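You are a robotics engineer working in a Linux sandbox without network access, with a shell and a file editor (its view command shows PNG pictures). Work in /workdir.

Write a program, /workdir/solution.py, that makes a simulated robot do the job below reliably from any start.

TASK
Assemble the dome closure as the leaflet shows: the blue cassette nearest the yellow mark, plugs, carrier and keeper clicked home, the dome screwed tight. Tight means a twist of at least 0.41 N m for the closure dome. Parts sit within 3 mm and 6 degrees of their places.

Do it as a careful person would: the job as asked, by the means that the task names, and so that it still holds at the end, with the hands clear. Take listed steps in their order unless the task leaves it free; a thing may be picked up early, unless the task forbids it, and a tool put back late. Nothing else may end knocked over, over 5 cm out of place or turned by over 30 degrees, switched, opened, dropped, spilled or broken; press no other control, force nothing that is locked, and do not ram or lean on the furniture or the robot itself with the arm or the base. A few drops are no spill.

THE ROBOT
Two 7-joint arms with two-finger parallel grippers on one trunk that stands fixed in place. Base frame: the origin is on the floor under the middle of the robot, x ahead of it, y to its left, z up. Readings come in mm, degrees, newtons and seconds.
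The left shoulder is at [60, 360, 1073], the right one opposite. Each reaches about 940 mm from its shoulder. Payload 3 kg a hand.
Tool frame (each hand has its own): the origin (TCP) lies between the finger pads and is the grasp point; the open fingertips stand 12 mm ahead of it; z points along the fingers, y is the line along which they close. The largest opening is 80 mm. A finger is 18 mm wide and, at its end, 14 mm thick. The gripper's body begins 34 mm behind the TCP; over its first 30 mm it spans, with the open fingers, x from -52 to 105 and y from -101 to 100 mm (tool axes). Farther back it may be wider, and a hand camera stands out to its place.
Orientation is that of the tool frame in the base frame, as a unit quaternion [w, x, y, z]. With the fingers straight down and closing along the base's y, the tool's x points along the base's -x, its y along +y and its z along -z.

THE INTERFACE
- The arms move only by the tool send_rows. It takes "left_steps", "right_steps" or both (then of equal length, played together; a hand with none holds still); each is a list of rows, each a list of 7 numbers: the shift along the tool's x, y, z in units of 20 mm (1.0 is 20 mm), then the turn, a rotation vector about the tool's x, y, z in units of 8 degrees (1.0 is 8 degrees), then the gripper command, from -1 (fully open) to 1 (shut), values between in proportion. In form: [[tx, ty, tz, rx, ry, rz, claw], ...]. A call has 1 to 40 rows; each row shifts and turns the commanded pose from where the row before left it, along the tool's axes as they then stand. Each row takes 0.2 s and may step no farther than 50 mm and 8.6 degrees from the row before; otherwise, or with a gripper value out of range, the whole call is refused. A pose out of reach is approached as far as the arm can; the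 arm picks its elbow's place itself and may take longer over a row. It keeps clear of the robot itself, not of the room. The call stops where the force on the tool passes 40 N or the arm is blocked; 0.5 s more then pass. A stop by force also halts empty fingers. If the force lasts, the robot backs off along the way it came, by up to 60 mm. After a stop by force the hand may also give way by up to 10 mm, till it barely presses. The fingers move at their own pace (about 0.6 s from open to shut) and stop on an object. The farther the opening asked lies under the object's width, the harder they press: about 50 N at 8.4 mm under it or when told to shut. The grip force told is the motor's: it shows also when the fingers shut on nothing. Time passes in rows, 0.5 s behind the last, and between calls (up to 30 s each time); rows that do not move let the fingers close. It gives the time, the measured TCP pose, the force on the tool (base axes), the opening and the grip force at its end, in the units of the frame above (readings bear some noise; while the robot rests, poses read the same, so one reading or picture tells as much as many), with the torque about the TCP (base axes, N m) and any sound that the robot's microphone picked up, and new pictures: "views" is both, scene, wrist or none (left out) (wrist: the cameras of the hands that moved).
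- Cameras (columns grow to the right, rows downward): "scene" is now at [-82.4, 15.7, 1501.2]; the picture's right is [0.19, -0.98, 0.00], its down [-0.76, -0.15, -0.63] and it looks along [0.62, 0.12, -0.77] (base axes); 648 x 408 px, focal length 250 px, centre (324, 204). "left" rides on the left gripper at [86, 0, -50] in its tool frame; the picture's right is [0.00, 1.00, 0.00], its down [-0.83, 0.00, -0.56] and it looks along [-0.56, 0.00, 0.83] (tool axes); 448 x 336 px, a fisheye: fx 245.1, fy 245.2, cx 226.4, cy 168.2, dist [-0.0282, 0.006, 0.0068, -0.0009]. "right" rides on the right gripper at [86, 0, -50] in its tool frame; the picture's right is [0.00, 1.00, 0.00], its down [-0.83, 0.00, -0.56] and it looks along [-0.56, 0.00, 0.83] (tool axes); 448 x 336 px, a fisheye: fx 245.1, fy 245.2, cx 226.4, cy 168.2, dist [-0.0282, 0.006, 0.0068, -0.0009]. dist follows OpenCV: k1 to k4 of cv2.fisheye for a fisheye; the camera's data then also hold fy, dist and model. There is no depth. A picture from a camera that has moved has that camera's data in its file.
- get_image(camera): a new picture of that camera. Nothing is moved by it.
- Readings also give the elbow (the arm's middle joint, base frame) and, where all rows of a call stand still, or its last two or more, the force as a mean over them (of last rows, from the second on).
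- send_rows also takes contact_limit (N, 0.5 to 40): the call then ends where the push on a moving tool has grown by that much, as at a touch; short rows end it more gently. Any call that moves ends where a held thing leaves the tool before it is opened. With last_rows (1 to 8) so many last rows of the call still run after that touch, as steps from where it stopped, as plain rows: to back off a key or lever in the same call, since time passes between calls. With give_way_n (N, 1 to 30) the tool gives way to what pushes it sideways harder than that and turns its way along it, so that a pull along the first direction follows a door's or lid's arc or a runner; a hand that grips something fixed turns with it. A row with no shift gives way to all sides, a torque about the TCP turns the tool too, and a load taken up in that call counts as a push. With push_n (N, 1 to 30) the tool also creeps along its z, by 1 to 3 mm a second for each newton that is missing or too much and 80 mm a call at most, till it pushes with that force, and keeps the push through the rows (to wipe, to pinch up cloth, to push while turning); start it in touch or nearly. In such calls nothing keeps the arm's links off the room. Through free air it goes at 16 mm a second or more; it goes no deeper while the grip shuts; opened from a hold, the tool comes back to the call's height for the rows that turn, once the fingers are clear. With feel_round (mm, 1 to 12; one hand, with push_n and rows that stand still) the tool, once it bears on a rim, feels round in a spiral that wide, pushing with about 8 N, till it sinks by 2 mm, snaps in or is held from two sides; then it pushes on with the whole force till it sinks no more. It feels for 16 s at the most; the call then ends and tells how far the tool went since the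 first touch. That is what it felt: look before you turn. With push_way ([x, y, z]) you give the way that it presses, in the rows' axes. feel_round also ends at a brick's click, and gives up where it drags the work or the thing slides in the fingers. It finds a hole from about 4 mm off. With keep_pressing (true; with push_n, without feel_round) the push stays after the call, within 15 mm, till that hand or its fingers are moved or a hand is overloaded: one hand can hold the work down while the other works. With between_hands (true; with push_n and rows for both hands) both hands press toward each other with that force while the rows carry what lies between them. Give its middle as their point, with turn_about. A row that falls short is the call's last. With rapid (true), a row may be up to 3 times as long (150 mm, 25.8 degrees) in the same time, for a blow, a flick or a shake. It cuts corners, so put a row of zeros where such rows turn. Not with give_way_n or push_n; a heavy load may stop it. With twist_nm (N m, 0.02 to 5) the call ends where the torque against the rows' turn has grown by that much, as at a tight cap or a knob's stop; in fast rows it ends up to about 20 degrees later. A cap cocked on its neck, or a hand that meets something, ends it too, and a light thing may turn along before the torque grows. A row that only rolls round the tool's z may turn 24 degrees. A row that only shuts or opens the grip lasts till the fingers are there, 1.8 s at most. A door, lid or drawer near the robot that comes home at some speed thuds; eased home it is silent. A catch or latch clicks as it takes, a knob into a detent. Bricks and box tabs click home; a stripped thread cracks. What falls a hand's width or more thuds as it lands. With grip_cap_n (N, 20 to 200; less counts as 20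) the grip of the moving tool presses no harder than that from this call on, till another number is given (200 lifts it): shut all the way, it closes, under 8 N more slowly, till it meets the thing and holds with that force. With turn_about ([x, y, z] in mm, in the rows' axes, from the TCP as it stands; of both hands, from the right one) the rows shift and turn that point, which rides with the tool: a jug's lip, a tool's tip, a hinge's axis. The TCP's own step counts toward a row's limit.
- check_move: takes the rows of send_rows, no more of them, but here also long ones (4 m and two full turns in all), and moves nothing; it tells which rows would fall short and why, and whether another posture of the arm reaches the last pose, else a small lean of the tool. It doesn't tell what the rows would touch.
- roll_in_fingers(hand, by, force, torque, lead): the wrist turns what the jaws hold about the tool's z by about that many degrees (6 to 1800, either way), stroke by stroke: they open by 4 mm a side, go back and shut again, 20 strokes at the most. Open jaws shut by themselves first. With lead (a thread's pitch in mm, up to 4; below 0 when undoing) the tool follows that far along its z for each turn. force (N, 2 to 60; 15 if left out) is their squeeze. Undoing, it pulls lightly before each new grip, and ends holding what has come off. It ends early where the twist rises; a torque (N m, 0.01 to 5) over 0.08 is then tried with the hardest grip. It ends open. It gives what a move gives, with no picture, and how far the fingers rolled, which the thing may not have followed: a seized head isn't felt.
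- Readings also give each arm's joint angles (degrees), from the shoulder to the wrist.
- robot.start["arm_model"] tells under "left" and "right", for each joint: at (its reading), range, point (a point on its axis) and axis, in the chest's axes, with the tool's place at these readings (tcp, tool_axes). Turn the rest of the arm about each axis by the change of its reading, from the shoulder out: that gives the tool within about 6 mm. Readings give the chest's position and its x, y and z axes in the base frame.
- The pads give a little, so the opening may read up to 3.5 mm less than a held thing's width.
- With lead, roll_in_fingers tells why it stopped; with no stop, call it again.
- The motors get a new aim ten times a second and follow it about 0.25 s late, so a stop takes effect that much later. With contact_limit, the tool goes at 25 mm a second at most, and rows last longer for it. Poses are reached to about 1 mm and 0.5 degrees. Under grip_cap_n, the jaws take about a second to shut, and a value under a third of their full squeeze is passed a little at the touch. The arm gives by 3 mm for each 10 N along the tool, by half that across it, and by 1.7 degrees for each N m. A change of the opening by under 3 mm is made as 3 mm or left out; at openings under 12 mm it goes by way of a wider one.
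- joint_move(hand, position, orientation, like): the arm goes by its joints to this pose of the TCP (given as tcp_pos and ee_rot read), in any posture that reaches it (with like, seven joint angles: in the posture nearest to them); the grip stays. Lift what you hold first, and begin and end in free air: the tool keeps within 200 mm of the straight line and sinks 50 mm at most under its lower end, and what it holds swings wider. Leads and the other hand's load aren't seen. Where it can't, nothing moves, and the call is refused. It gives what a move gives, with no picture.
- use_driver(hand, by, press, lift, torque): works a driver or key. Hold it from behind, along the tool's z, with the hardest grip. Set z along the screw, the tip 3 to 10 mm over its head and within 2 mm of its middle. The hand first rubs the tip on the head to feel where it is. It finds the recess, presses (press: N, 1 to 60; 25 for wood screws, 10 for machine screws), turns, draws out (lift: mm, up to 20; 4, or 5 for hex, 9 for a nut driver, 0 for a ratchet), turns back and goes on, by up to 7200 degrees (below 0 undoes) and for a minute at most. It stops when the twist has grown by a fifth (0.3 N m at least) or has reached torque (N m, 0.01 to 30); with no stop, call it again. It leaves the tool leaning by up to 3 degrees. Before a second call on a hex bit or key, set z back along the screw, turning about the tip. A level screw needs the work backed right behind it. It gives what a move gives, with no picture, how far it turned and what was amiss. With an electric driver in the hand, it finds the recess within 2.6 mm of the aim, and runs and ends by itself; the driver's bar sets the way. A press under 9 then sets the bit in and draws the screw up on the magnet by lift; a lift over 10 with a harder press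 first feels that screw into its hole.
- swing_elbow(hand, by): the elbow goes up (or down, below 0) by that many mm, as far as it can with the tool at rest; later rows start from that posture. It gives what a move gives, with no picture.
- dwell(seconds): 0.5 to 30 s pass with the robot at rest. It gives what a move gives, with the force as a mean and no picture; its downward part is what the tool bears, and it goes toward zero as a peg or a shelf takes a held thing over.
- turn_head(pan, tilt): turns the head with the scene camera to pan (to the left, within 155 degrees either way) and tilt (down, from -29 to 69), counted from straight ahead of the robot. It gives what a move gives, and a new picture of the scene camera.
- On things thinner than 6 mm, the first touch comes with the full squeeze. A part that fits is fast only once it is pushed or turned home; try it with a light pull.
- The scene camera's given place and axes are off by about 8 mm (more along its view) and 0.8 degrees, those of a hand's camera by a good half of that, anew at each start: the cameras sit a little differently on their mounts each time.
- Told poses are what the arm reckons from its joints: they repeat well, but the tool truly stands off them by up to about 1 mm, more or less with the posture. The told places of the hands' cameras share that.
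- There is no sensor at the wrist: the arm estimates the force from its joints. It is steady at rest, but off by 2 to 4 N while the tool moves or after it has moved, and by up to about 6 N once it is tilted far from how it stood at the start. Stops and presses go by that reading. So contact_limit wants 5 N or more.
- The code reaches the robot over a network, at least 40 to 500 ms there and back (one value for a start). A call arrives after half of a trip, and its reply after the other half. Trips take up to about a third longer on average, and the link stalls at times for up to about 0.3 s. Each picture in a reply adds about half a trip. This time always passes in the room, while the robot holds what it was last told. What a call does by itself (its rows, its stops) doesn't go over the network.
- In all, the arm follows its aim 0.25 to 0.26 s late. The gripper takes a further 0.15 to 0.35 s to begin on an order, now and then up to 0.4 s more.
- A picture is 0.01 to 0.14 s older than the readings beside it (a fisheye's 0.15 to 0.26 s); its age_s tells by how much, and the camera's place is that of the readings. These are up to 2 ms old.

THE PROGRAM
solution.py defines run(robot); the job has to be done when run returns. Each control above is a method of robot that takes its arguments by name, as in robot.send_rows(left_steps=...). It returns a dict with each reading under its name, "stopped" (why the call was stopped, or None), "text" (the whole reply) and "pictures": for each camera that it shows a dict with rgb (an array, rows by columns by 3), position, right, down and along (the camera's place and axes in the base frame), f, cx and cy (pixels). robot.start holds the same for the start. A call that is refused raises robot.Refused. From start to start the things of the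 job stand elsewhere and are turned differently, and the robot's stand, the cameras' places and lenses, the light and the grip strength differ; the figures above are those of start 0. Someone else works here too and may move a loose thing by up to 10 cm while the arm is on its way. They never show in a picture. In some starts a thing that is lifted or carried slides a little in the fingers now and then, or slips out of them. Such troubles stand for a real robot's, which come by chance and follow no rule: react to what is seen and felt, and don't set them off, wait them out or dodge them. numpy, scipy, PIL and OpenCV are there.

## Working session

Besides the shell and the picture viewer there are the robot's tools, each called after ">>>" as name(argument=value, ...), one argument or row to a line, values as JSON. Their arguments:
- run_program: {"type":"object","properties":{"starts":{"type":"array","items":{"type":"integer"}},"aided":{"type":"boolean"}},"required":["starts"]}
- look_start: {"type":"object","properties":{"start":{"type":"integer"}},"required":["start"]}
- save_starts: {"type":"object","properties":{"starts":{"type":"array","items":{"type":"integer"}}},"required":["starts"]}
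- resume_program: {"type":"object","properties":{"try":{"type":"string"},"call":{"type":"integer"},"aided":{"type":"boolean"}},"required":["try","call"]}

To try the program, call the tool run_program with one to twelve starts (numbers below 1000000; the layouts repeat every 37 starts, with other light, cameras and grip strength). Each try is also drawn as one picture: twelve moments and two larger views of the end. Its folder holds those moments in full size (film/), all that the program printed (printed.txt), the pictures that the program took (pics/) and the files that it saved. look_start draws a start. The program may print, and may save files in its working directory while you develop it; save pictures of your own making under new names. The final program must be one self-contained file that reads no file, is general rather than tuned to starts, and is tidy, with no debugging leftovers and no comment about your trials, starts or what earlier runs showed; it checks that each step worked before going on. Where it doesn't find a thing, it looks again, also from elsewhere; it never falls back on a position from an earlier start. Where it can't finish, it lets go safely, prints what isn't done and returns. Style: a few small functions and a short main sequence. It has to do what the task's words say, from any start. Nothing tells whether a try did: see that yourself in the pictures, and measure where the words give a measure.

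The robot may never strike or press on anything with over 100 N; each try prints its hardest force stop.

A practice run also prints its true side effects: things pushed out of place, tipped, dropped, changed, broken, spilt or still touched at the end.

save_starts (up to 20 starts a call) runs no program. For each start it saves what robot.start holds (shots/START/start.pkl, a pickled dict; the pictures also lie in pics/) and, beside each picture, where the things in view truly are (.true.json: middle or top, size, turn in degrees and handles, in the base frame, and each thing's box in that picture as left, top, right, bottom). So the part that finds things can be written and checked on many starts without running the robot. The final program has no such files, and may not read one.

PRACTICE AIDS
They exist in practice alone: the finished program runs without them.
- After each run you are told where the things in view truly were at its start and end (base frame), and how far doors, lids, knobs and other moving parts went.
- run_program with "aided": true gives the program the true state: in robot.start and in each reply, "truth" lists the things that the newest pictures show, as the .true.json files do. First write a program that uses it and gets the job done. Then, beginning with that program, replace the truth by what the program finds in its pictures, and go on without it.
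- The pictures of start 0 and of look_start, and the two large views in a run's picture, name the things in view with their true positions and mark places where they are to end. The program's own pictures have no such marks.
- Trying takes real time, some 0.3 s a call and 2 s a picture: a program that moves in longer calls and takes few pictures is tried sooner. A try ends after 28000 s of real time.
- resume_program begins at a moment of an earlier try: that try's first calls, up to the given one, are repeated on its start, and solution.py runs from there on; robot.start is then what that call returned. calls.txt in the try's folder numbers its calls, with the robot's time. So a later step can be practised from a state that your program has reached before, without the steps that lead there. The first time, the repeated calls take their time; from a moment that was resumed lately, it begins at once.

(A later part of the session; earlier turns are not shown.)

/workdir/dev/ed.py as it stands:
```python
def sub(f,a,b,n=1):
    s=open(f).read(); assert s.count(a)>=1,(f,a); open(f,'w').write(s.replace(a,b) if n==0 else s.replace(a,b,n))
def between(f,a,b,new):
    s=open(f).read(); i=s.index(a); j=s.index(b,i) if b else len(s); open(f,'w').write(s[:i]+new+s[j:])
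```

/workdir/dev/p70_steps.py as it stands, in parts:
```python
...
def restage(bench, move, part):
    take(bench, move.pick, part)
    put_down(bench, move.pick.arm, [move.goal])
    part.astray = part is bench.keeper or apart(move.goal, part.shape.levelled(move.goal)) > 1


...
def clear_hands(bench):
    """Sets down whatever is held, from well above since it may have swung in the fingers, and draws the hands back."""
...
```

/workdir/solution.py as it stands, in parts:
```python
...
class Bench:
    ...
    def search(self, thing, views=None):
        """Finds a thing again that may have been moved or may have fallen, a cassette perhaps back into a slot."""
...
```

```bash
cd /workdir; cmp solution.py final_v4.py && echo same; export OMP_NUM_THREADS=1 OPENBLAS_NUM_THREADS=1; python - <<'E'
import glob,json,numpy as np
d='runs/065_start1102'
fs=sorted((f for f in glob.glob(d+'/pics/*.json') if 'scene' not in f and 'true' not in f),key=lambda f:int(f.split('/')[-1].split('_')[0]))
for f in fs:
    n=int(f.split('/')[-1].split('_')[0]); j=json.load(open(f))
    if 90<n<620: print(f.split('/')[-1][:-5],np.round(j['position']).astype(int),end=' | ')
E
cd dev; python z19.py 065 && cp /tmp/sheet.png /tmp/sheet19.png
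```

```text
same
092_right [ 446 -198  854] | 096_right [ 446 -198  804] | 099_right [ 446 -199  849] | 124_right [543 -68 990] | 130_right [ 519 -165  990] | 136_right [ 451 -185  989] | 144_right [ 651 -240  990] | 150_right [706 -40 991] | 170_left [626 -76 881] | 173_left [627 -64 833] | 176_left [627 -64 878] | 184_left [477  45 884] | 186_left [476  46 862] | 190_left [477  45 907] | 198_left [728 115 990] | 217_right [763  34 884] | 237_right [542 -67 991] | 243_right [785  17 990] | 259_left [ 284  200 1111] | 266_left [ 614  201 1111] | 280_right [ 284 -200 1110] | 286_right [ 614 -200 1110] | 302_left [711 112 990] | 309_left [ 683 -111  919] | 312_left [712 -90 884] | 335_left [545  60 990] | 342_left [674 -29 991] | 349_left [ 643 -131  954] | 368_right [578 -68 990] | 374_right [689 -63 991] | 390_left [ 284  199 1110] | 396_left [ 614  200 1110] | 410_right [ 284 -199 1110] | 416_right [ 614 -199 1110] | 433_right [670   9 991] | 443_right [720 -84 959] | 460_left [579  60 990] | 467_left [713 112 990] | 473_left [720 -84 961] | 492_right [514 -51 990] | 498_right [ 743 -117  990] | 513_left [ 284  200 1111] | 520_left [ 614  200 1111] | 533_right [ 283 -199 1110] | 539_right [ 614 -200 1110] | 555_left [777 150 991] | 572_right [686 -30 943] | 575_right [718 -36 903] | 578_right [718 -36 948] | 597_left [515  42 991] | 604_left [674  47 991] | 611_left [ 683 -106 1007] | 
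```

View /workdir/runs/065_start1102/film.png

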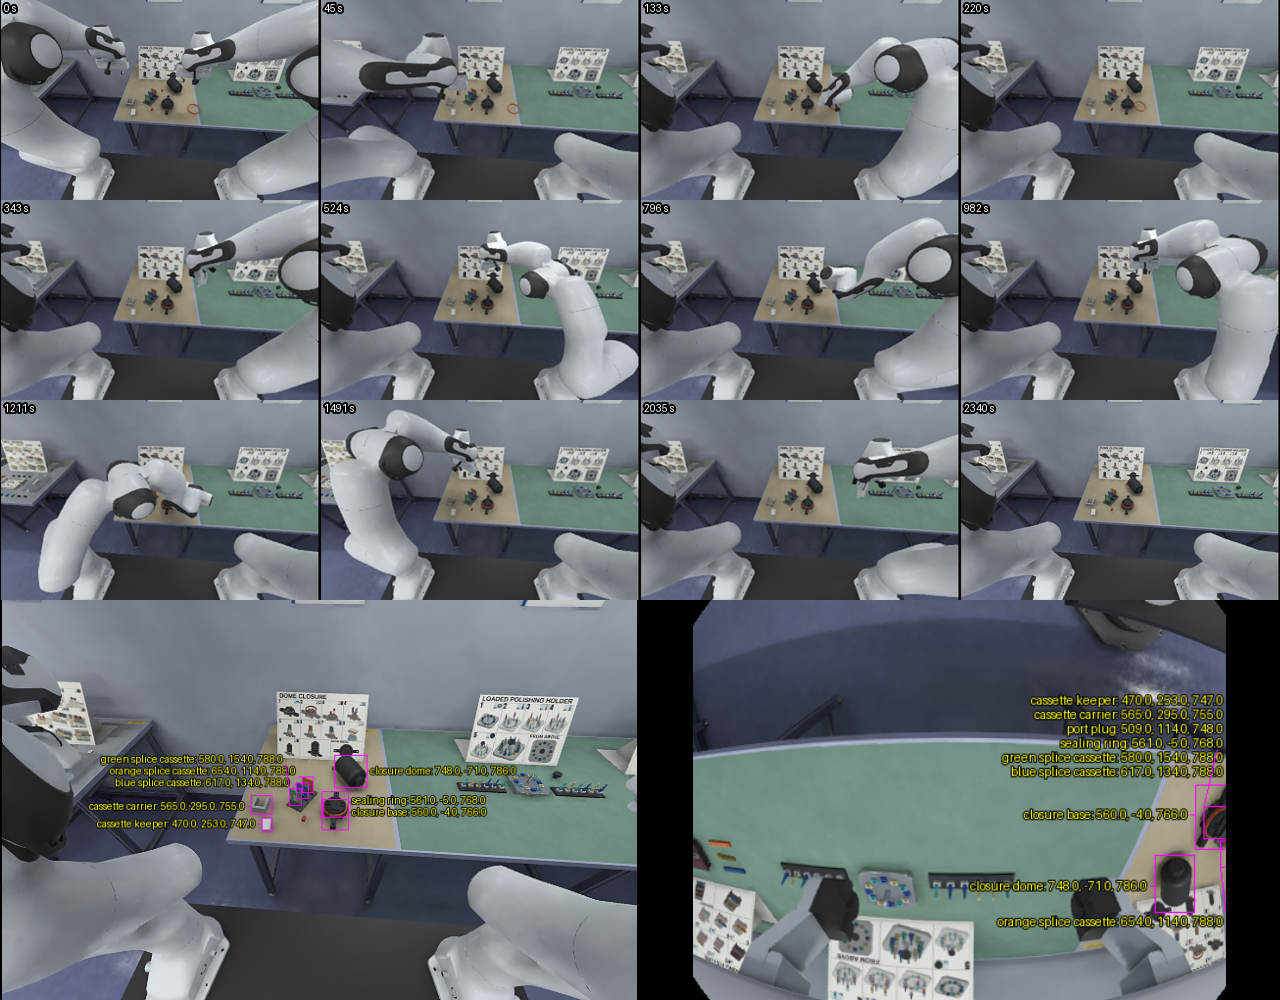

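View /tmp/sheet19.png

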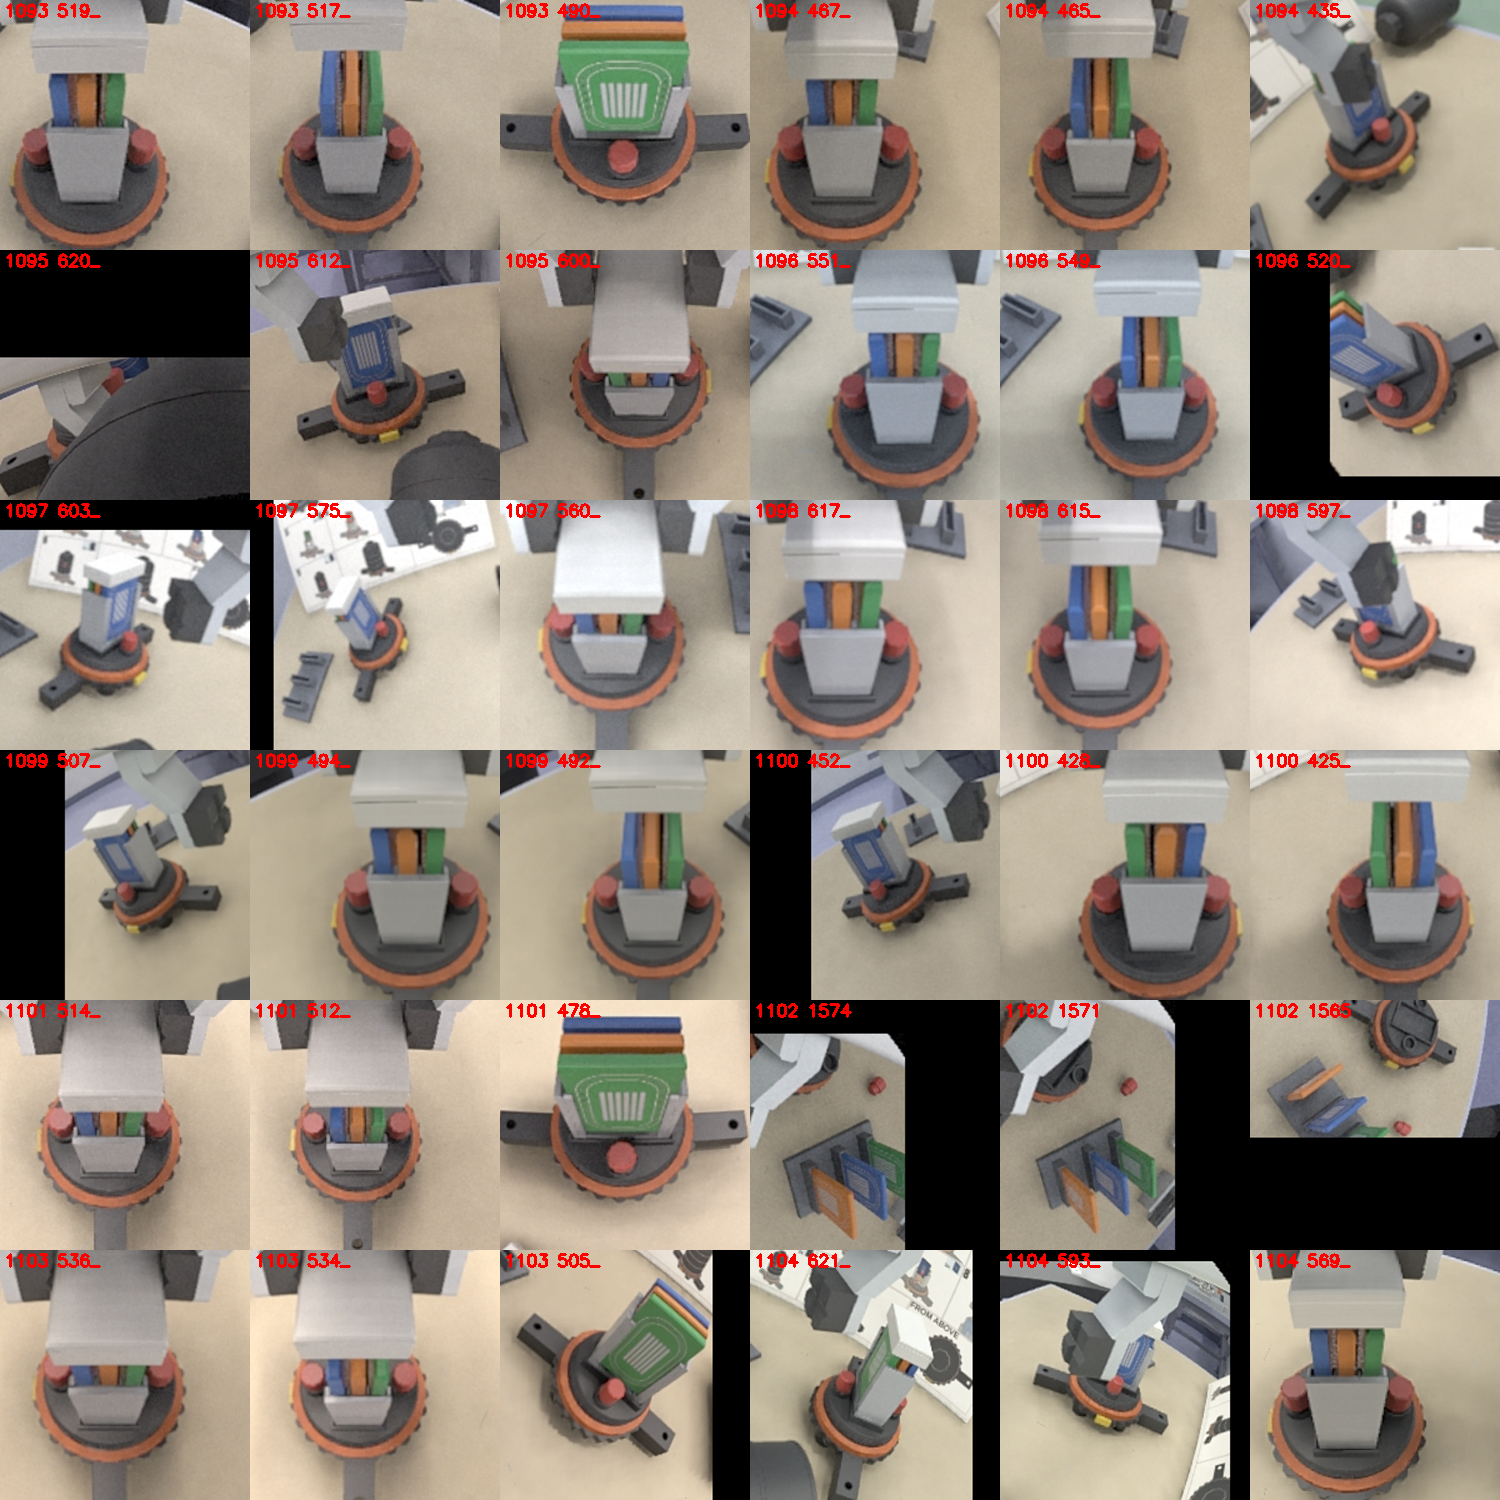

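```bash
cd /workdir; python - <<'E'
import cv2,numpy as np
d='runs/065_start1102/pics/'
ims=[]
for n in ['198_left','217_right','243_right','302_left','309_left','312_left','342_left','349_left','433_right','443_right','572_right','575_right']:
    im=cv2.imread(d+n+'.png')[::-1,::-1].copy(); im=(255*(im/255.)**0.7).astype(np.uint8); cv2.putText(im,n,(4,16),0,.55,(0,0,255),2); ims.append(im)
cv2.imwrite('/tmp/a.png',np.vstack([np.hstack(ims[i:i+4]) for i in range(0,12,4)]))
E
sed -n 296,322p runs/065_start1102/calls.txt | tr '\n' ';'; grep -n "^def move_aside" -A17 dev/p70_steps.py; grep -n "^def restage" -A7 dev/p70_steps.py; grep -n "^def persist" -A24 dev/p70_steps.py
```

```text
296 469.5 s joint_move;297 471.4 s joint_move;298 472.3 s send_rows;299 473.1 s send_rows;300 474.0 s send_rows;301 477.9 s send_rows;302 479.6 s joint_move;303 481.2 s joint_move;304 483.0 s joint_move;305 484.2 s send_rows;306 485.3 s send_rows;307 486.1 s send_rows;308 487.8 s send_rows;309 488.8 s send_rows;310 490.5 s joint_move;311 492.7 s joint_move;312 494.2 s joint_move;313 495.7 s joint_move;314 497.4 s joint_move;315 499.1 s joint_move;316 500.8 s send_rows;317 502.4 s send_rows;318 503.8 s joint_move;319 505.8 s joint_move;320 507.9 s joint_move;321 509.4 s joint_move;322 510.9 s joint_move;142:def move_aside(bench, part, suits):
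143-    """Moves the part's nearest loose neighbour whose absence suits; returns whether there is one."""
144-    fixed = {*bench.base.mounted, *bench.stand.pieces, bench.leaflet}
145-    for thing in sorted(set(part.others) - fixed, key=lambda t: np.linalg.norm(t.middle - part.middle)):
146-        if not thing.supposing(lifted(thing.pose, -1000), suits):
147-            continue
148-        note('ROOM', thing.name)
149-        if thing is bench.base and slide_base(bench, suits):
150-            return True
151-        picks = [] if thing is bench.base else pickups(bench.arms, thing, thing.pose)
152-        for move in filter(None, (cheapest_move(picks, thing, thing.pose, stage) for stage in stages(thing, bench.spots))):
153-            if thing.supposing(move.goal, suits):
154-                restage(bench, move, thing)
155-                return True
156-    return False
157-
158-
159-def pulls(bench, part):
98:def restage(bench, move, part):
99-    take(bench, move.pick, part)
100-    put_down(bench, move.pick.arm, [move.goal])
101-    part.astray = part is bench.keeper or apart(move.goal, part.shape.levelled(move.goal)) > 1
102-
103-
104-def hold_lug(bench, hold):
105-    reach_for(bench, hold, bench.base)
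358:def persist(bench, step, part):
359-    """Repeats a step till it is done; after a trouble, with free hands and a new look at the base."""
360-    troubled, losses = False, 0
361-    bench.start_afresh()
362-    for _ in range(24):
363-        try:
364-            if troubled:
365-                clear_hands(bench)
366-                bench.search(bench.base)
367-            troubled = False
368-            if step(bench, part):
369-                return
370-        except Trouble as trouble:
371-            losses += isinstance(trouble, Lost)
372-            if losses == 2:
373-                raise
374-            print(f"{part.name}: {trouble}; trying again")
375-            for arm in bench.arms: say(arm, 'TROUBLE')
376-            troubled = True
377-    raise Trouble(f"the {part.name} keeps failing")
```

View /tmp/a.png

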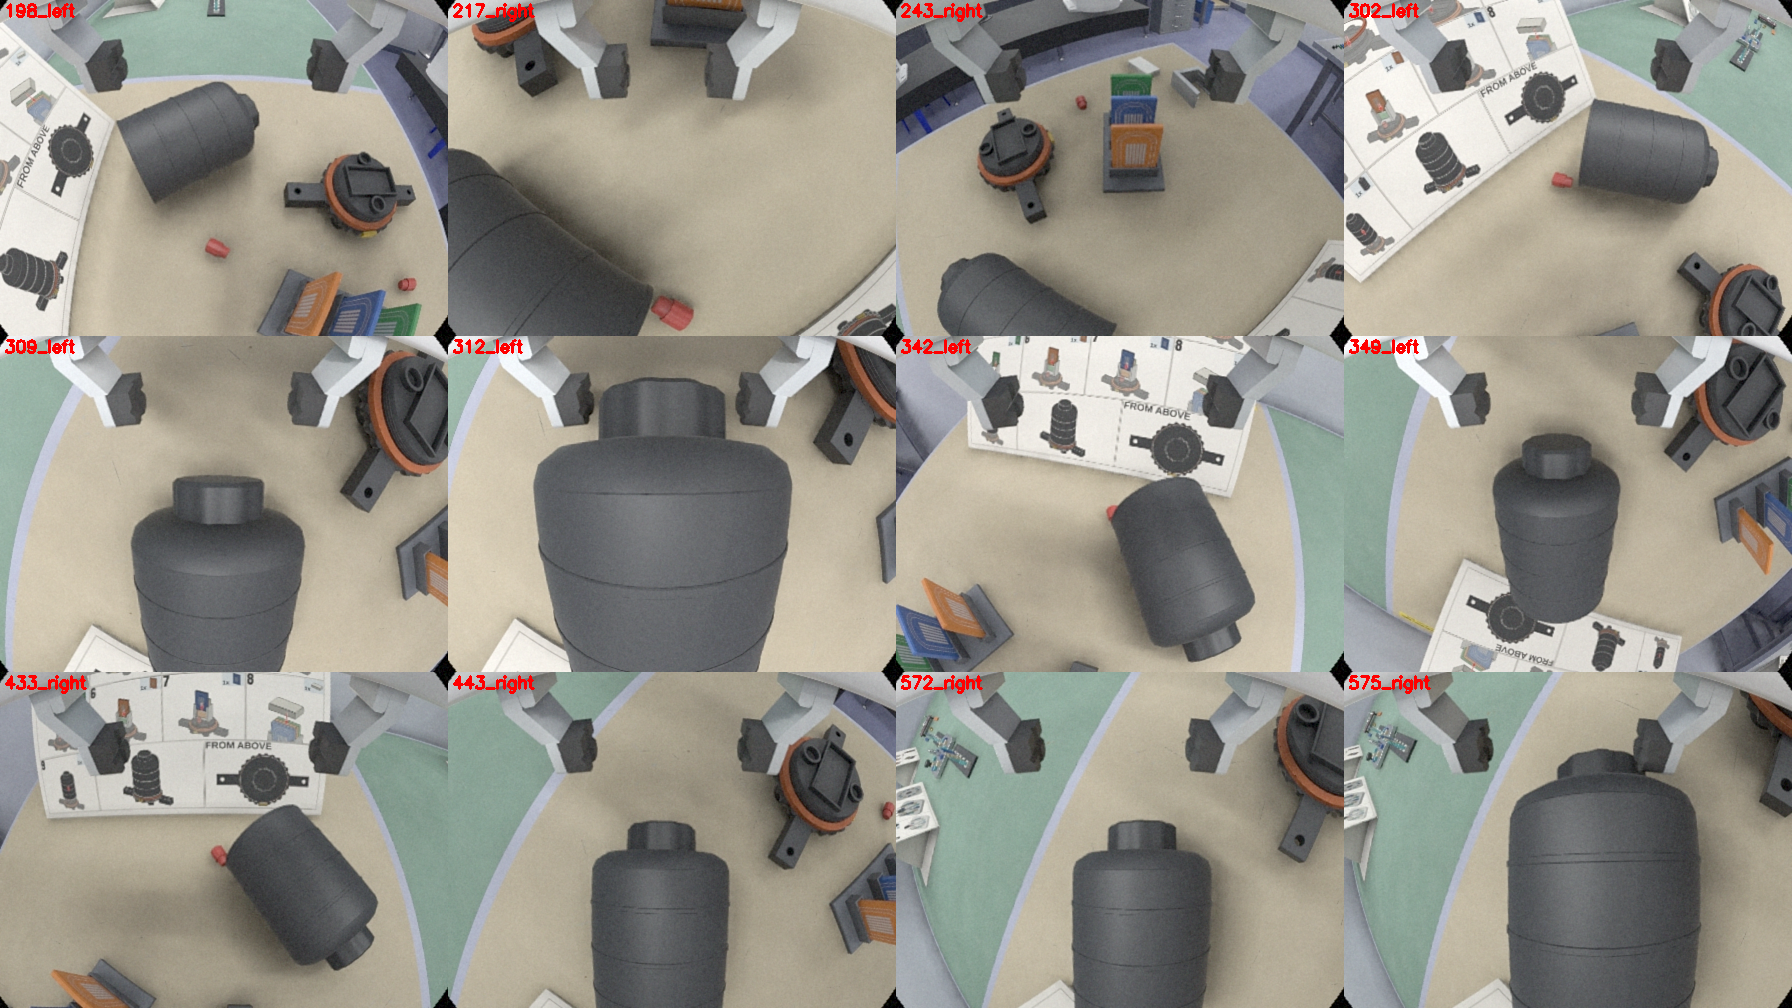

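```bash
cd /workdir/dev; export OMP_NUM_THREADS=1 OPENBLAS_NUM_THREADS=1; python - <<'E'
from ed import *
sub('p70_steps.py','''def move_aside(bench, part, suits):''','''def set_aside(bench, move, thing):
    """Puts a neighbour out of the way, and looks where it has ended up, also after a trouble."""
    try:
        restage(bench, move, thing)
    finally:
        clear_hands(bench)
        bench.search(thing)


def move_aside(bench, part, suits):''')
sub('p70_steps.py','''                restage(bench, move, thing)
                return True''','''                set_aside(bench, move, thing)
                return True''')
E
python final.py; cd ..; cp solution.py final_v5.py; diff final_v4.py final_v5.py; mkdir -p bak16; cp dev/p[0-9]*.py bak16/
```

```text
undefined set()
unused {'_', 'run'}
long refine 27
unused in sheet_guesses {'thing'}
unused in outline {'eye'}
1720 lines, longest 125 0 over 125
1350a1351,1359
> def set_aside(bench, move, thing):
>     """Puts a neighbour out of the way, and looks where it has ended up, also after a trouble."""
>     try:
>         restage(bench, move, thing)
>     finally:
>         clear_hands(bench)
>         bench.search(thing)
> 
> 
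1362c1371
<                 restage(bench, move, thing)
---
>                 set_aside(bench, move, thing)
```

>>> run_program(
  starts=[1102,1105,1106,1107,1108,1109],
)

```text
start 1102: the program ran to its end; ended at 1141 s after 676 calls; force stops 0; side effects: none; picture: runs/066_start1102/film.png
truly, at the start (base frame, mm): closure base middle [560.0, -4.0, 766.0], turned 178.0 degrees; blue splice cassette middle [617.0, 134.0, 788.0], turned -119.0 degrees; orange splice cassette middle [654.0, 114.0, 788.0], turned -119.0 degrees; green splice cassette middle [580.0, 154.0, 788.0], turned -119.0 degrees; sealing ring middle [541.0, -211.0, 744.0], turned 22.0 degrees; port plug middle [509.0, 114.0, 748.0], turned -11.0 degrees; port plug middle [727.0, 49.0, 748.0], turned 153.0 degrees; cassette carrier middle [565.0, 295.0, 755.0], turned 85.0 degrees; cassette keeper middle [470.0, 253.0, 747.0], turned -173.0 degrees; closure dome middle [753.0, -64.0, 787.0], turned 122.0 degrees; slotted stand middle [617.0, 134.0, 753.0], turned -119.0 degrees
truly, at the end (base frame, mm): closure base middle [561.0, -5.0, 766.0], turned 177.0 degrees; sealing ring middle [560.0, -4.0, 768.0], turned -5.0 degrees; closure dome middle [561.0, -5.0, 844.0], turned 61.0 degrees
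first plug: the first plug has slipped out of the fingers; trying again
first plug: the first plug isn't held as it should be; trying again
The closure is assembled and its dome is tight.

start 1105: the program ran to its end; ended at 966 s after 539 calls; force stops 0; side effects: none; picture: runs/066_start1105/film.png
truly, at the start (base frame, mm): closure base middle [469.0, 45.0, 766.0], turned 14.0 degrees; blue splice cassette middle [563.0, 210.0, 788.0], turned -100.0 degrees; orange splice cassette middle [604.0, 202.0, 788.0], turned -100.0 degrees; green splice cassette middle [521.0, 217.0, 788.0], turned -100.0 degrees; sealing ring middle [459.0, -115.0, 744.0], turned -149.0 degrees; port plug middle [318.0, 23.0, 748.0], turned 6.0 degrees; port plug middle [354.0, -247.0, 748.0], turned 63.0 degrees; cassette carrier middle [348.0, 251.0, 755.0], turned -88.0 degrees; cassette keeper middle [321.0, -110.0, 747.0], turned 113.0 degrees; closure dome middle [643.0, -272.0, 787.0], turned -123.0 degrees; leaflet middle [779.0, 93.0, 873.0], turned -99.0 degrees; slotted stand middle [563.0, 210.0, 753.0], turned -100.0 degrees
truly, at the end (base frame, mm): closure base middle [470.0, 44.0, 766.0], turned 14.0 degrees; sealing ring middle [470.0, 44.0, 768.0], turned 141.0 degrees; closure dome middle [470.0, 44.0, 844.0], turned -41.0 degrees
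The closure is assembled and its dome is tight.

start 1106: the program ran to its end; ended at 943 s after 570 calls; force stops 0; side effects: none; picture: runs/066_start1106/film.png
truly, at the start (base frame, mm): closure base middle [675.0, 221.0, 766.0], turned 9.0 degrees; blue splice cassette middle [525.0, 328.0, 788.0], turned -19.0 degrees; orange splice cassette middle [539.0, 368.0, 788.0], turned -19.0 degrees; green splice cassette middle [512.0, 288.0, 788.0], turned -19.0 degrees; sealing ring middle [779.0, -87.0, 744.0], turned -65.0 degrees; port plug middle [654.0, -33.0, 748.0], turned -134.0 degrees; port plug middle [696.0, -15.0, 748.0], turned 21.0 degrees; cassette carrier middle [423.0, 186.0, 755.0], turned -117.0 degrees; cassette keeper middle [591.0, 66.0, 747.0], turned 94.0 degrees; closure dome middle [873.0, 101.0, 787.0], turned -128.0 degrees; slotted stand middle [525.0, 328.0, 753.0], turned -19.0 degrees
truly, at the end (base frame, mm): closure base middle [571.0, 62.0, 766.0], turned 0.0 degrees; sealing ring middle [570.0, 62.0, 768.0], turned -44.0 degrees; closure dome middle [571.0, 62.0, 844.0], turned 63.0 degrees
The closure is assembled and its dome is tight.

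start 1107: the program ran to its end; ended at 1221 s after 691 calls; force stops 0; side effects: none; picture: runs/066_start1107/film.png
truly, at the start (base frame, mm): closure base middle [735.0, 89.0, 766.0], turned -44.0 degrees; blue splice cassette middle [461.0, 185.0, 788.0], turned -10.0 degrees; orange splice cassette middle [468.0, 226.0, 788.0], turned -10.0 degrees; green splice cassette middle [454.0, 144.0, 788.0], turned -10.0 degrees; sealing ring middle [679.0, -185.0, 744.0], turned -115.0 degrees; port plug middle [448.0, -11.0, 748.0], turned -66.0 degrees; port plug middle [714.0, -74.0, 748.0], turned -31.0 degrees; cassette carrier middle [602.0, -26.0, 755.0], turned 153.0 degrees; cassette keeper middle [417.0, 45.0, 747.0], turned -120.0 degrees; closure dome middle [852.0, -104.0, 787.0], turned -82.0 degrees; slotted stand middle [461.0, 185.0, 753.0], turned -10.0 degrees; leaflet middle [912.0, 247.0, 873.0], turned -53.0 degrees
truly, at the end (base frame, mm): closure base middle [512.0, -37.0, 766.0], turned -90.0 degrees; sealing ring middle [512.0, -37.0, 768.0], turned -85.0 degrees; closure dome middle [512.0, -37.0, 844.0], turned 50.0 degrees
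second plug: the second plug isn't where it was; trying again
The closure is assembled and its dome is tight.

start 1108: the program ran to its end; ended at 981 s after 573 calls; force stops 0; side effects: none; picture: runs/066_start1108/film.png
truly, at the start (base frame, mm): closure base middle [523.0, 64.0, 766.0], turned 47.0 degrees; blue splice cassette middle [618.0, 247.0, 788.0], turned -40.0 degrees; orange splice cassette middle [645.0, 279.0, 788.0], turned -40.0 degrees; green splice cassette middle [590.0, 214.0, 788.0], turned -40.0 degrees; sealing ring middle [809.0, -147.0, 744.0], turned 41.0 degrees; port plug middle [737.0, 151.0, 748.0], turned 47.0 degrees; port plug middle [672.0, 131.0, 748.0], turned -160.0 degrees; cassette carrier middle [634.0, 2.0, 755.0], turned -138.0 degrees; cassette keeper middle [347.0, 163.0, 747.0], turned 20.0 degrees; closure dome middle [839.0, 39.0, 787.0], turned -50.0 degrees; slotted stand middle [618.0, 247.0, 753.0], turned -40.0 degrees
truly, at the end (base frame, mm): closure base middle [528.0, 42.0, 766.0], turned 90.0 degrees; sealing ring middle [528.0, 42.0, 768.0], turned 32.0 degrees; closure dome middle [528.0, 42.0, 844.0], turned 142.0 degrees
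The closure is assembled and its dome is tight.

start 1109: the program ran to its end; ended at 948 s after 587 calls; force stops 0; side effects: none; picture: runs/066_start1109/film.png
truly, at the start (base frame, mm): closure base middle [707.0, 33.0, 766.0], turned 158.0 degrees; blue splice cassette middle [599.0, 190.0, 788.0], turned -16.0 degrees; orange splice cassette middle [611.0, 230.0, 788.0], turned -16.0 degrees; green splice cassette middle [588.0, 149.0, 788.0], turned -16.0 degrees; sealing ring middle [640.0, -151.0, 744.0], turned 116.0 degrees; port plug middle [485.0, -7.0, 748.0], turned 71.0 degrees; port plug middle [582.0, -33.0, 748.0], turned -162.0 degrees; cassette carrier middle [529.0, -89.0, 755.0], turned -1.0 degrees; cassette keeper middle [787.0, -152.0, 747.0], turned 35.0 degrees; closure dome middle [908.0, -93.0, 787.0], turned 58.0 degrees; slotted stand middle [599.0, 190.0, 753.0], turned -16.0 degrees; leaflet middle [876.0, 242.0, 873.0], turned -53.0 degrees
truly, at the end (base frame, mm): closure base middle [510.0, -20.0, 766.0], turned -180.0 degrees; sealing ring middle [509.0, -20.0, 768.0], turned -85.0 degrees; closure dome middle [510.0, -20.0, 844.0], turned -40.0 degrees
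The closure is assembled and its dome is tight.
```

>>> run_program(
  starts=[1110,1111,1112,1113,1114],
)

```text
start 1110: the program ran to its end; ended at 1098 s after 704 calls; force stops 0; side effects: none; picture: runs/067_start1110/film.png
truly, at the start (base frame, mm): closure base middle [559.0, 185.0, 766.0], turned -32.0 degrees; blue splice cassette middle [454.0, 367.0, 788.0], turned -22.0 degrees; orange splice cassette middle [469.0, 406.0, 788.0], turned -22.0 degrees; green splice cassette middle [438.0, 328.0, 788.0], turned -22.0 degrees; sealing ring middle [660.0, -31.0, 744.0], turned 150.0 degrees; port plug middle [697.0, 210.0, 748.0], turned 79.0 degrees; port plug middle [502.0, 49.0, 748.0], turned -75.0 degrees; cassette carrier middle [357.0, 234.0, 755.0], turned -170.0 degrees; cassette keeper middle [799.0, 14.0, 747.0], turned 18.0 degrees; closure dome middle [877.0, 117.0, 787.0], turned -97.0 degrees; slotted stand middle [454.0, 367.0, 753.0], turned -22.0 degrees
truly, at the end (base frame, mm): closure base middle [550.0, 170.0, 766.0], turned -31.0 degrees; sealing ring middle [550.0, 170.0, 768.0], turned -143.0 degrees; closure dome middle [550.0, 170.0, 844.0], turned 79.0 degrees
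second plug: stopped in row 4 (right hand): the force on the tool changed by as much as was asked; the commanded pose now lies on the row's line, as far along as the tool got; trying again
The closure is assembled and its dome is tight.

start 1111: the program ran to its end; ended at 1127 s after 567 calls; force stops 1, the hardest at 40 N; side effects: none; picture: runs/067_start1111/film.png
truly, at the start (base frame, mm): closure base middle [558.0, 102.0, 766.0], turned -46.0 degrees; blue splice cassette middle [487.0, 245.0, 788.0], turned -44.0 degrees; orange splice cassette middle [516.0, 276.0, 788.0], turned -44.0 degrees; green splice cassette middle [458.0, 215.0, 788.0], turned -44.0 degrees; sealing ring middle [667.0, -92.0, 744.0], turned -153.0 degrees; port plug middle [602.0, 178.0, 748.0], turned 149.0 degrees; port plug middle [596.0, 327.0, 748.0], turned 129.0 degrees; cassette carrier middle [364.0, 257.0, 755.0], turned 71.0 degrees; cassette keeper middle [431.0, 4.0, 747.0], turned -89.0 degrees; closure dome middle [778.0, 40.0, 787.0], turned 52.0 degrees; slotted stand middle [487.0, 245.0, 753.0], turned -44.0 degrees; leaflet middle [815.0, 330.0, 873.0], turned -40.0 degrees
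truly, at the end (base frame, mm): closure base middle [561.0, 100.0, 766.0], turned -46.0 degrees; sealing ring middle [561.0, 100.0, 768.0], turned -95.0 degrees; closure dome middle [561.0, 100.0, 844.0], turned -41.0 degrees
The closure is assembled and its dome is tight.

start 1112: the program ran to its end; ended at 1302 s after 731 calls; force stops 1, the hardest at 41 N; side effects: none; picture: runs/067_start1112/film.png
truly, at the start (base frame, mm): closure base middle [638.0, 127.0, 766.0], turned 46.0 degrees; blue splice cassette middle [504.0, 241.0, 788.0], turned -70.0 degrees; orange splice cassette middle [543.0, 256.0, 788.0], turned -70.0 degrees; green splice cassette middle [465.0, 227.0, 788.0], turned -70.0 degrees; sealing ring middle [776.0, -186.0, 744.0], turned -79.0 degrees; port plug middle [530.0, -64.0, 748.0], turned -115.0 degrees; port plug middle [465.0, 124.0, 748.0], turned 119.0 degrees; cassette carrier middle [634.0, -59.0, 755.0], turned 17.0 degrees; cassette keeper middle [769.0, 122.0, 747.0], turned -105.0 degrees; closure dome middle [849.0, -20.0, 787.0], turned -33.0 degrees; slotted stand middle [504.0, 241.0, 753.0], turned -70.0 degrees
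truly, at the end (base frame, mm): closure base middle [511.0, 2.0, 766.0], turned 90.0 degrees; sealing ring middle [511.0, 1.0, 768.0], turned -56.0 degrees; closure dome middle [511.0, 2.0, 844.0], turned 176.0 degrees
ring: stopped in row 5 (right hand): the force on the tool changed by as much as was asked; the commanded pose now lies on the row's line, as far along as the tool got; trying again
keeper: the keeper isn't seen in the fingers as it was taken; trying again
The closure is assembled and its dome is tight.

start 1113: the program ran to its end; ended at 1129 s after 617 calls; force stops 0; side effects: none; picture: runs/067_start1113/film.png
truly, at the start (base frame, mm): closure base middle [621.0, 102.0, 766.0], turned 89.0 degrees; blue splice cassette middle [443.0, 164.0, 788.0], turned -45.0 degrees; orange splice cassette middle [473.0, 194.0, 788.0], turned -45.0 degrees; green splice cassette middle [414.0, 134.0, 788.0], turned -45.0 degrees; sealing ring middle [715.0, -97.0, 744.0], turned 170.0 degrees; port plug middle [482.0, -9.0, 748.0], turned 143.0 degrees; port plug middle [529.0, 297.0, 748.0], turned 6.0 degrees; cassette carrier middle [356.0, 91.0, 755.0], turned 45.0 degrees; cassette keeper middle [616.0, -151.0, 747.0], turned -27.0 degrees; closure dome middle [818.0, -13.0, 787.0], turned 122.0 degrees; slotted stand middle [443.0, 164.0, 753.0], turned -45.0 degrees; leaflet middle [832.0, 289.0, 873.0], turned -45.0 degrees
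truly, at the end (base frame, mm): closure base middle [623.0, 103.0, 766.0], turned 89.0 degrees; sealing ring middle [623.0, 104.0, 768.0], turned -161.0 degrees; closure dome middle [623.0, 103.0, 844.0], turned 80.0 degrees
second plug: the second plug isn't where it was; trying again
carrier: the carrier has slipped out of the fingers; trying again
The closure is assembled and its dome is tight.

start 1114: the program ran to its end; ended at 1031 s after 584 calls; force stops 0; side effects: none; picture: runs/067_start1114/film.png
truly, at the start (base frame, mm): closure base middle [500.0, -16.0, 766.0], turned -106.0 degrees; blue splice cassette middle [490.0, 218.0, 788.0], turned -91.0 degrees; orange splice cassette middle [532.0, 217.0, 788.0], turned -91.0 degrees; green splice cassette middle [448.0, 219.0, 788.0], turned -91.0 degrees; sealing ring middle [372.0, -237.0, 744.0], turned -18.0 degrees; port plug middle [626.0, 86.0, 748.0], turned -126.0 degrees; cassette carrier middle [304.0, -91.0, 755.0], turned 12.0 degrees; cassette keeper middle [361.0, 191.0, 747.0], turned 127.0 degrees; closure dome middle [546.0, -227.0, 787.0], turned 96.0 degrees; leaflet middle [799.0, -80.0, 873.0], turned -91.0 degrees; slotted stand middle [490.0, 218.0, 753.0], turned -91.0 degrees
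truly, at the end (base frame, mm): closure base middle [500.0, -13.0, 766.0], turned -106.0 degrees; sealing ring middle [501.0, -14.0, 768.0], turned -89.0 degrees; closure dome middle [500.0, -13.0, 844.0], turned 63.0 degrees
The closure is assembled and its dome is tight.
```

```bash
cd /workdir; cmp solution.py final_v5.py && cmp solution.py runs/067_start1114/solution.py && echo "solution.py = tested file"; grep -c -E "note\(|say\(|truth|pickle|open\(" solution.py; cd dev; timeout 60 python z19.py '06[67]' && cp /tmp/sheet.png /tmp/sheet19.png
```

```text
solution.py = tested file
0
```

View /tmp/sheet19.png

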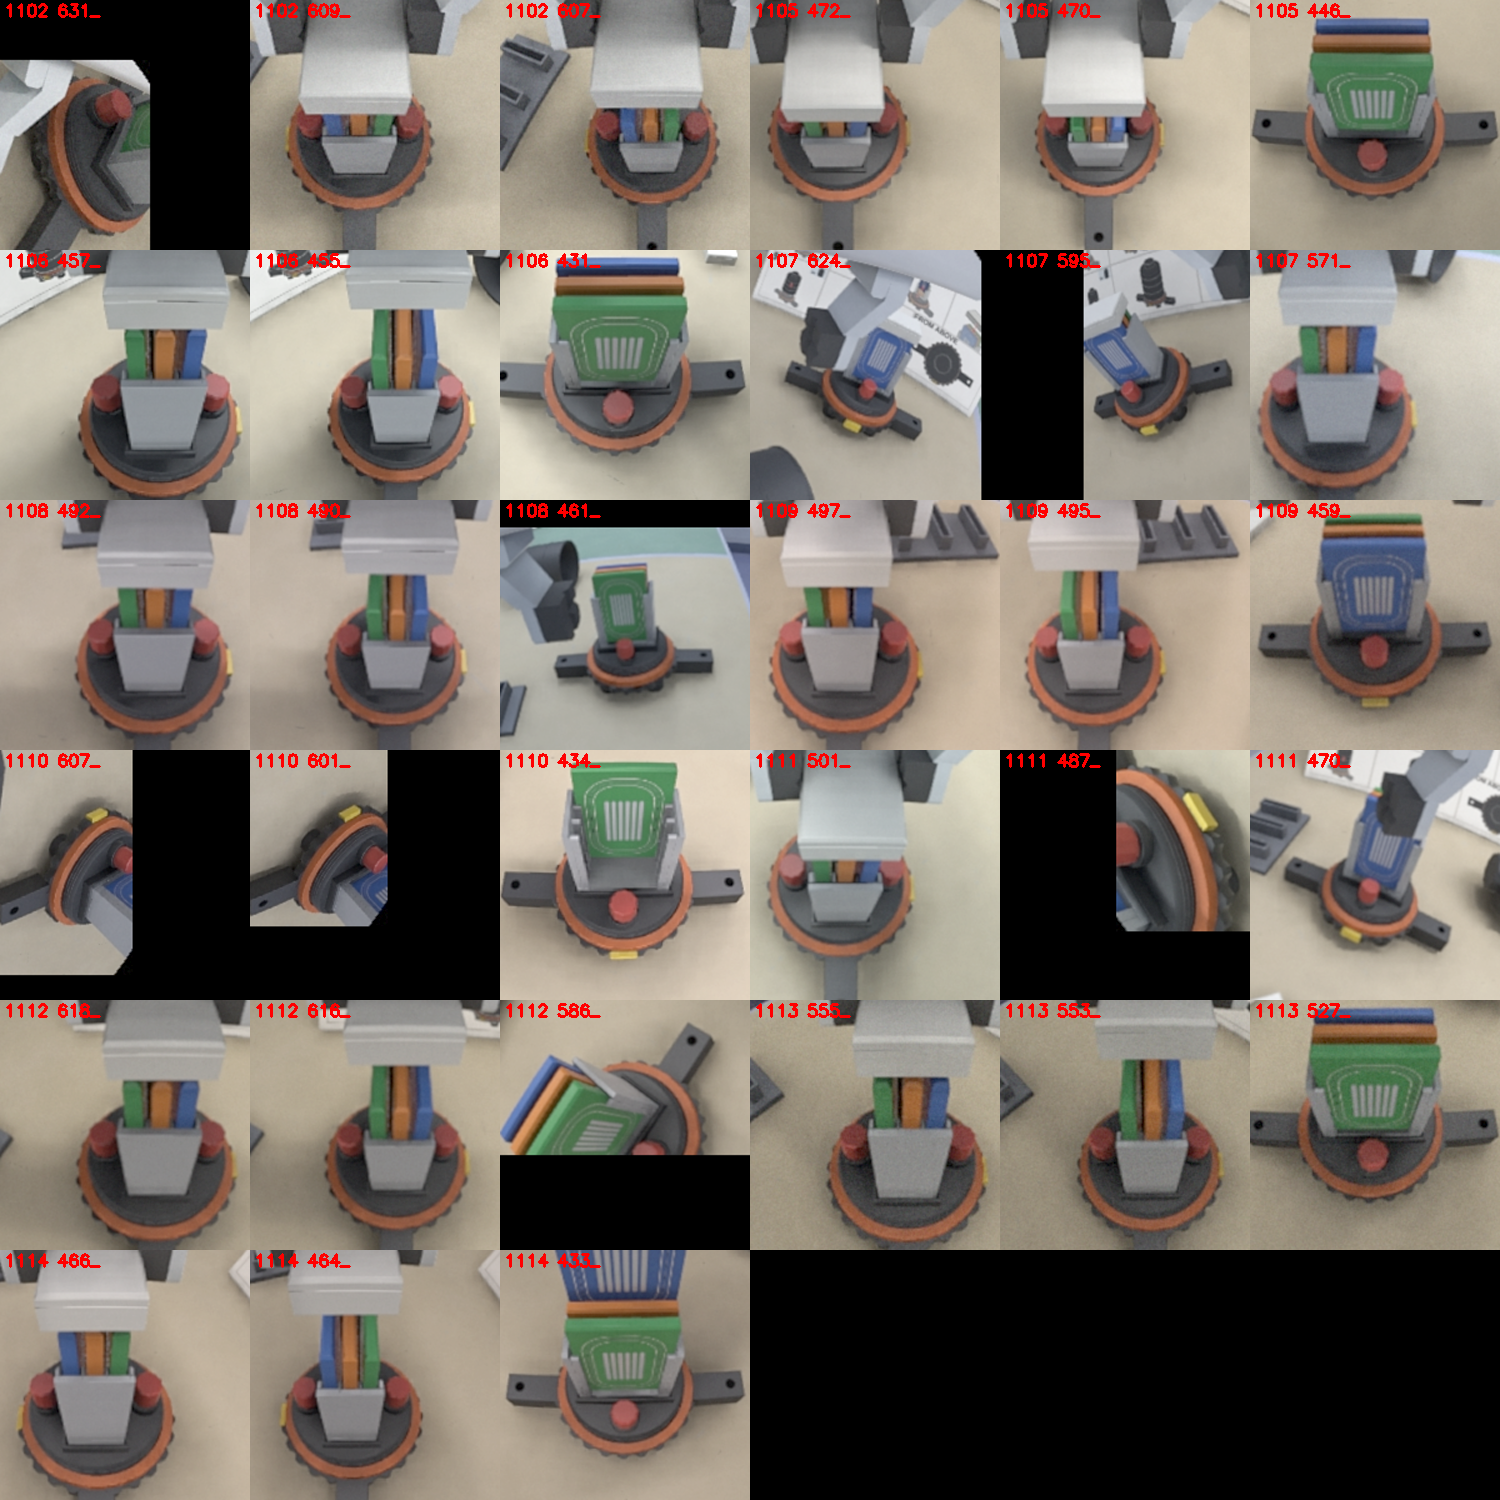

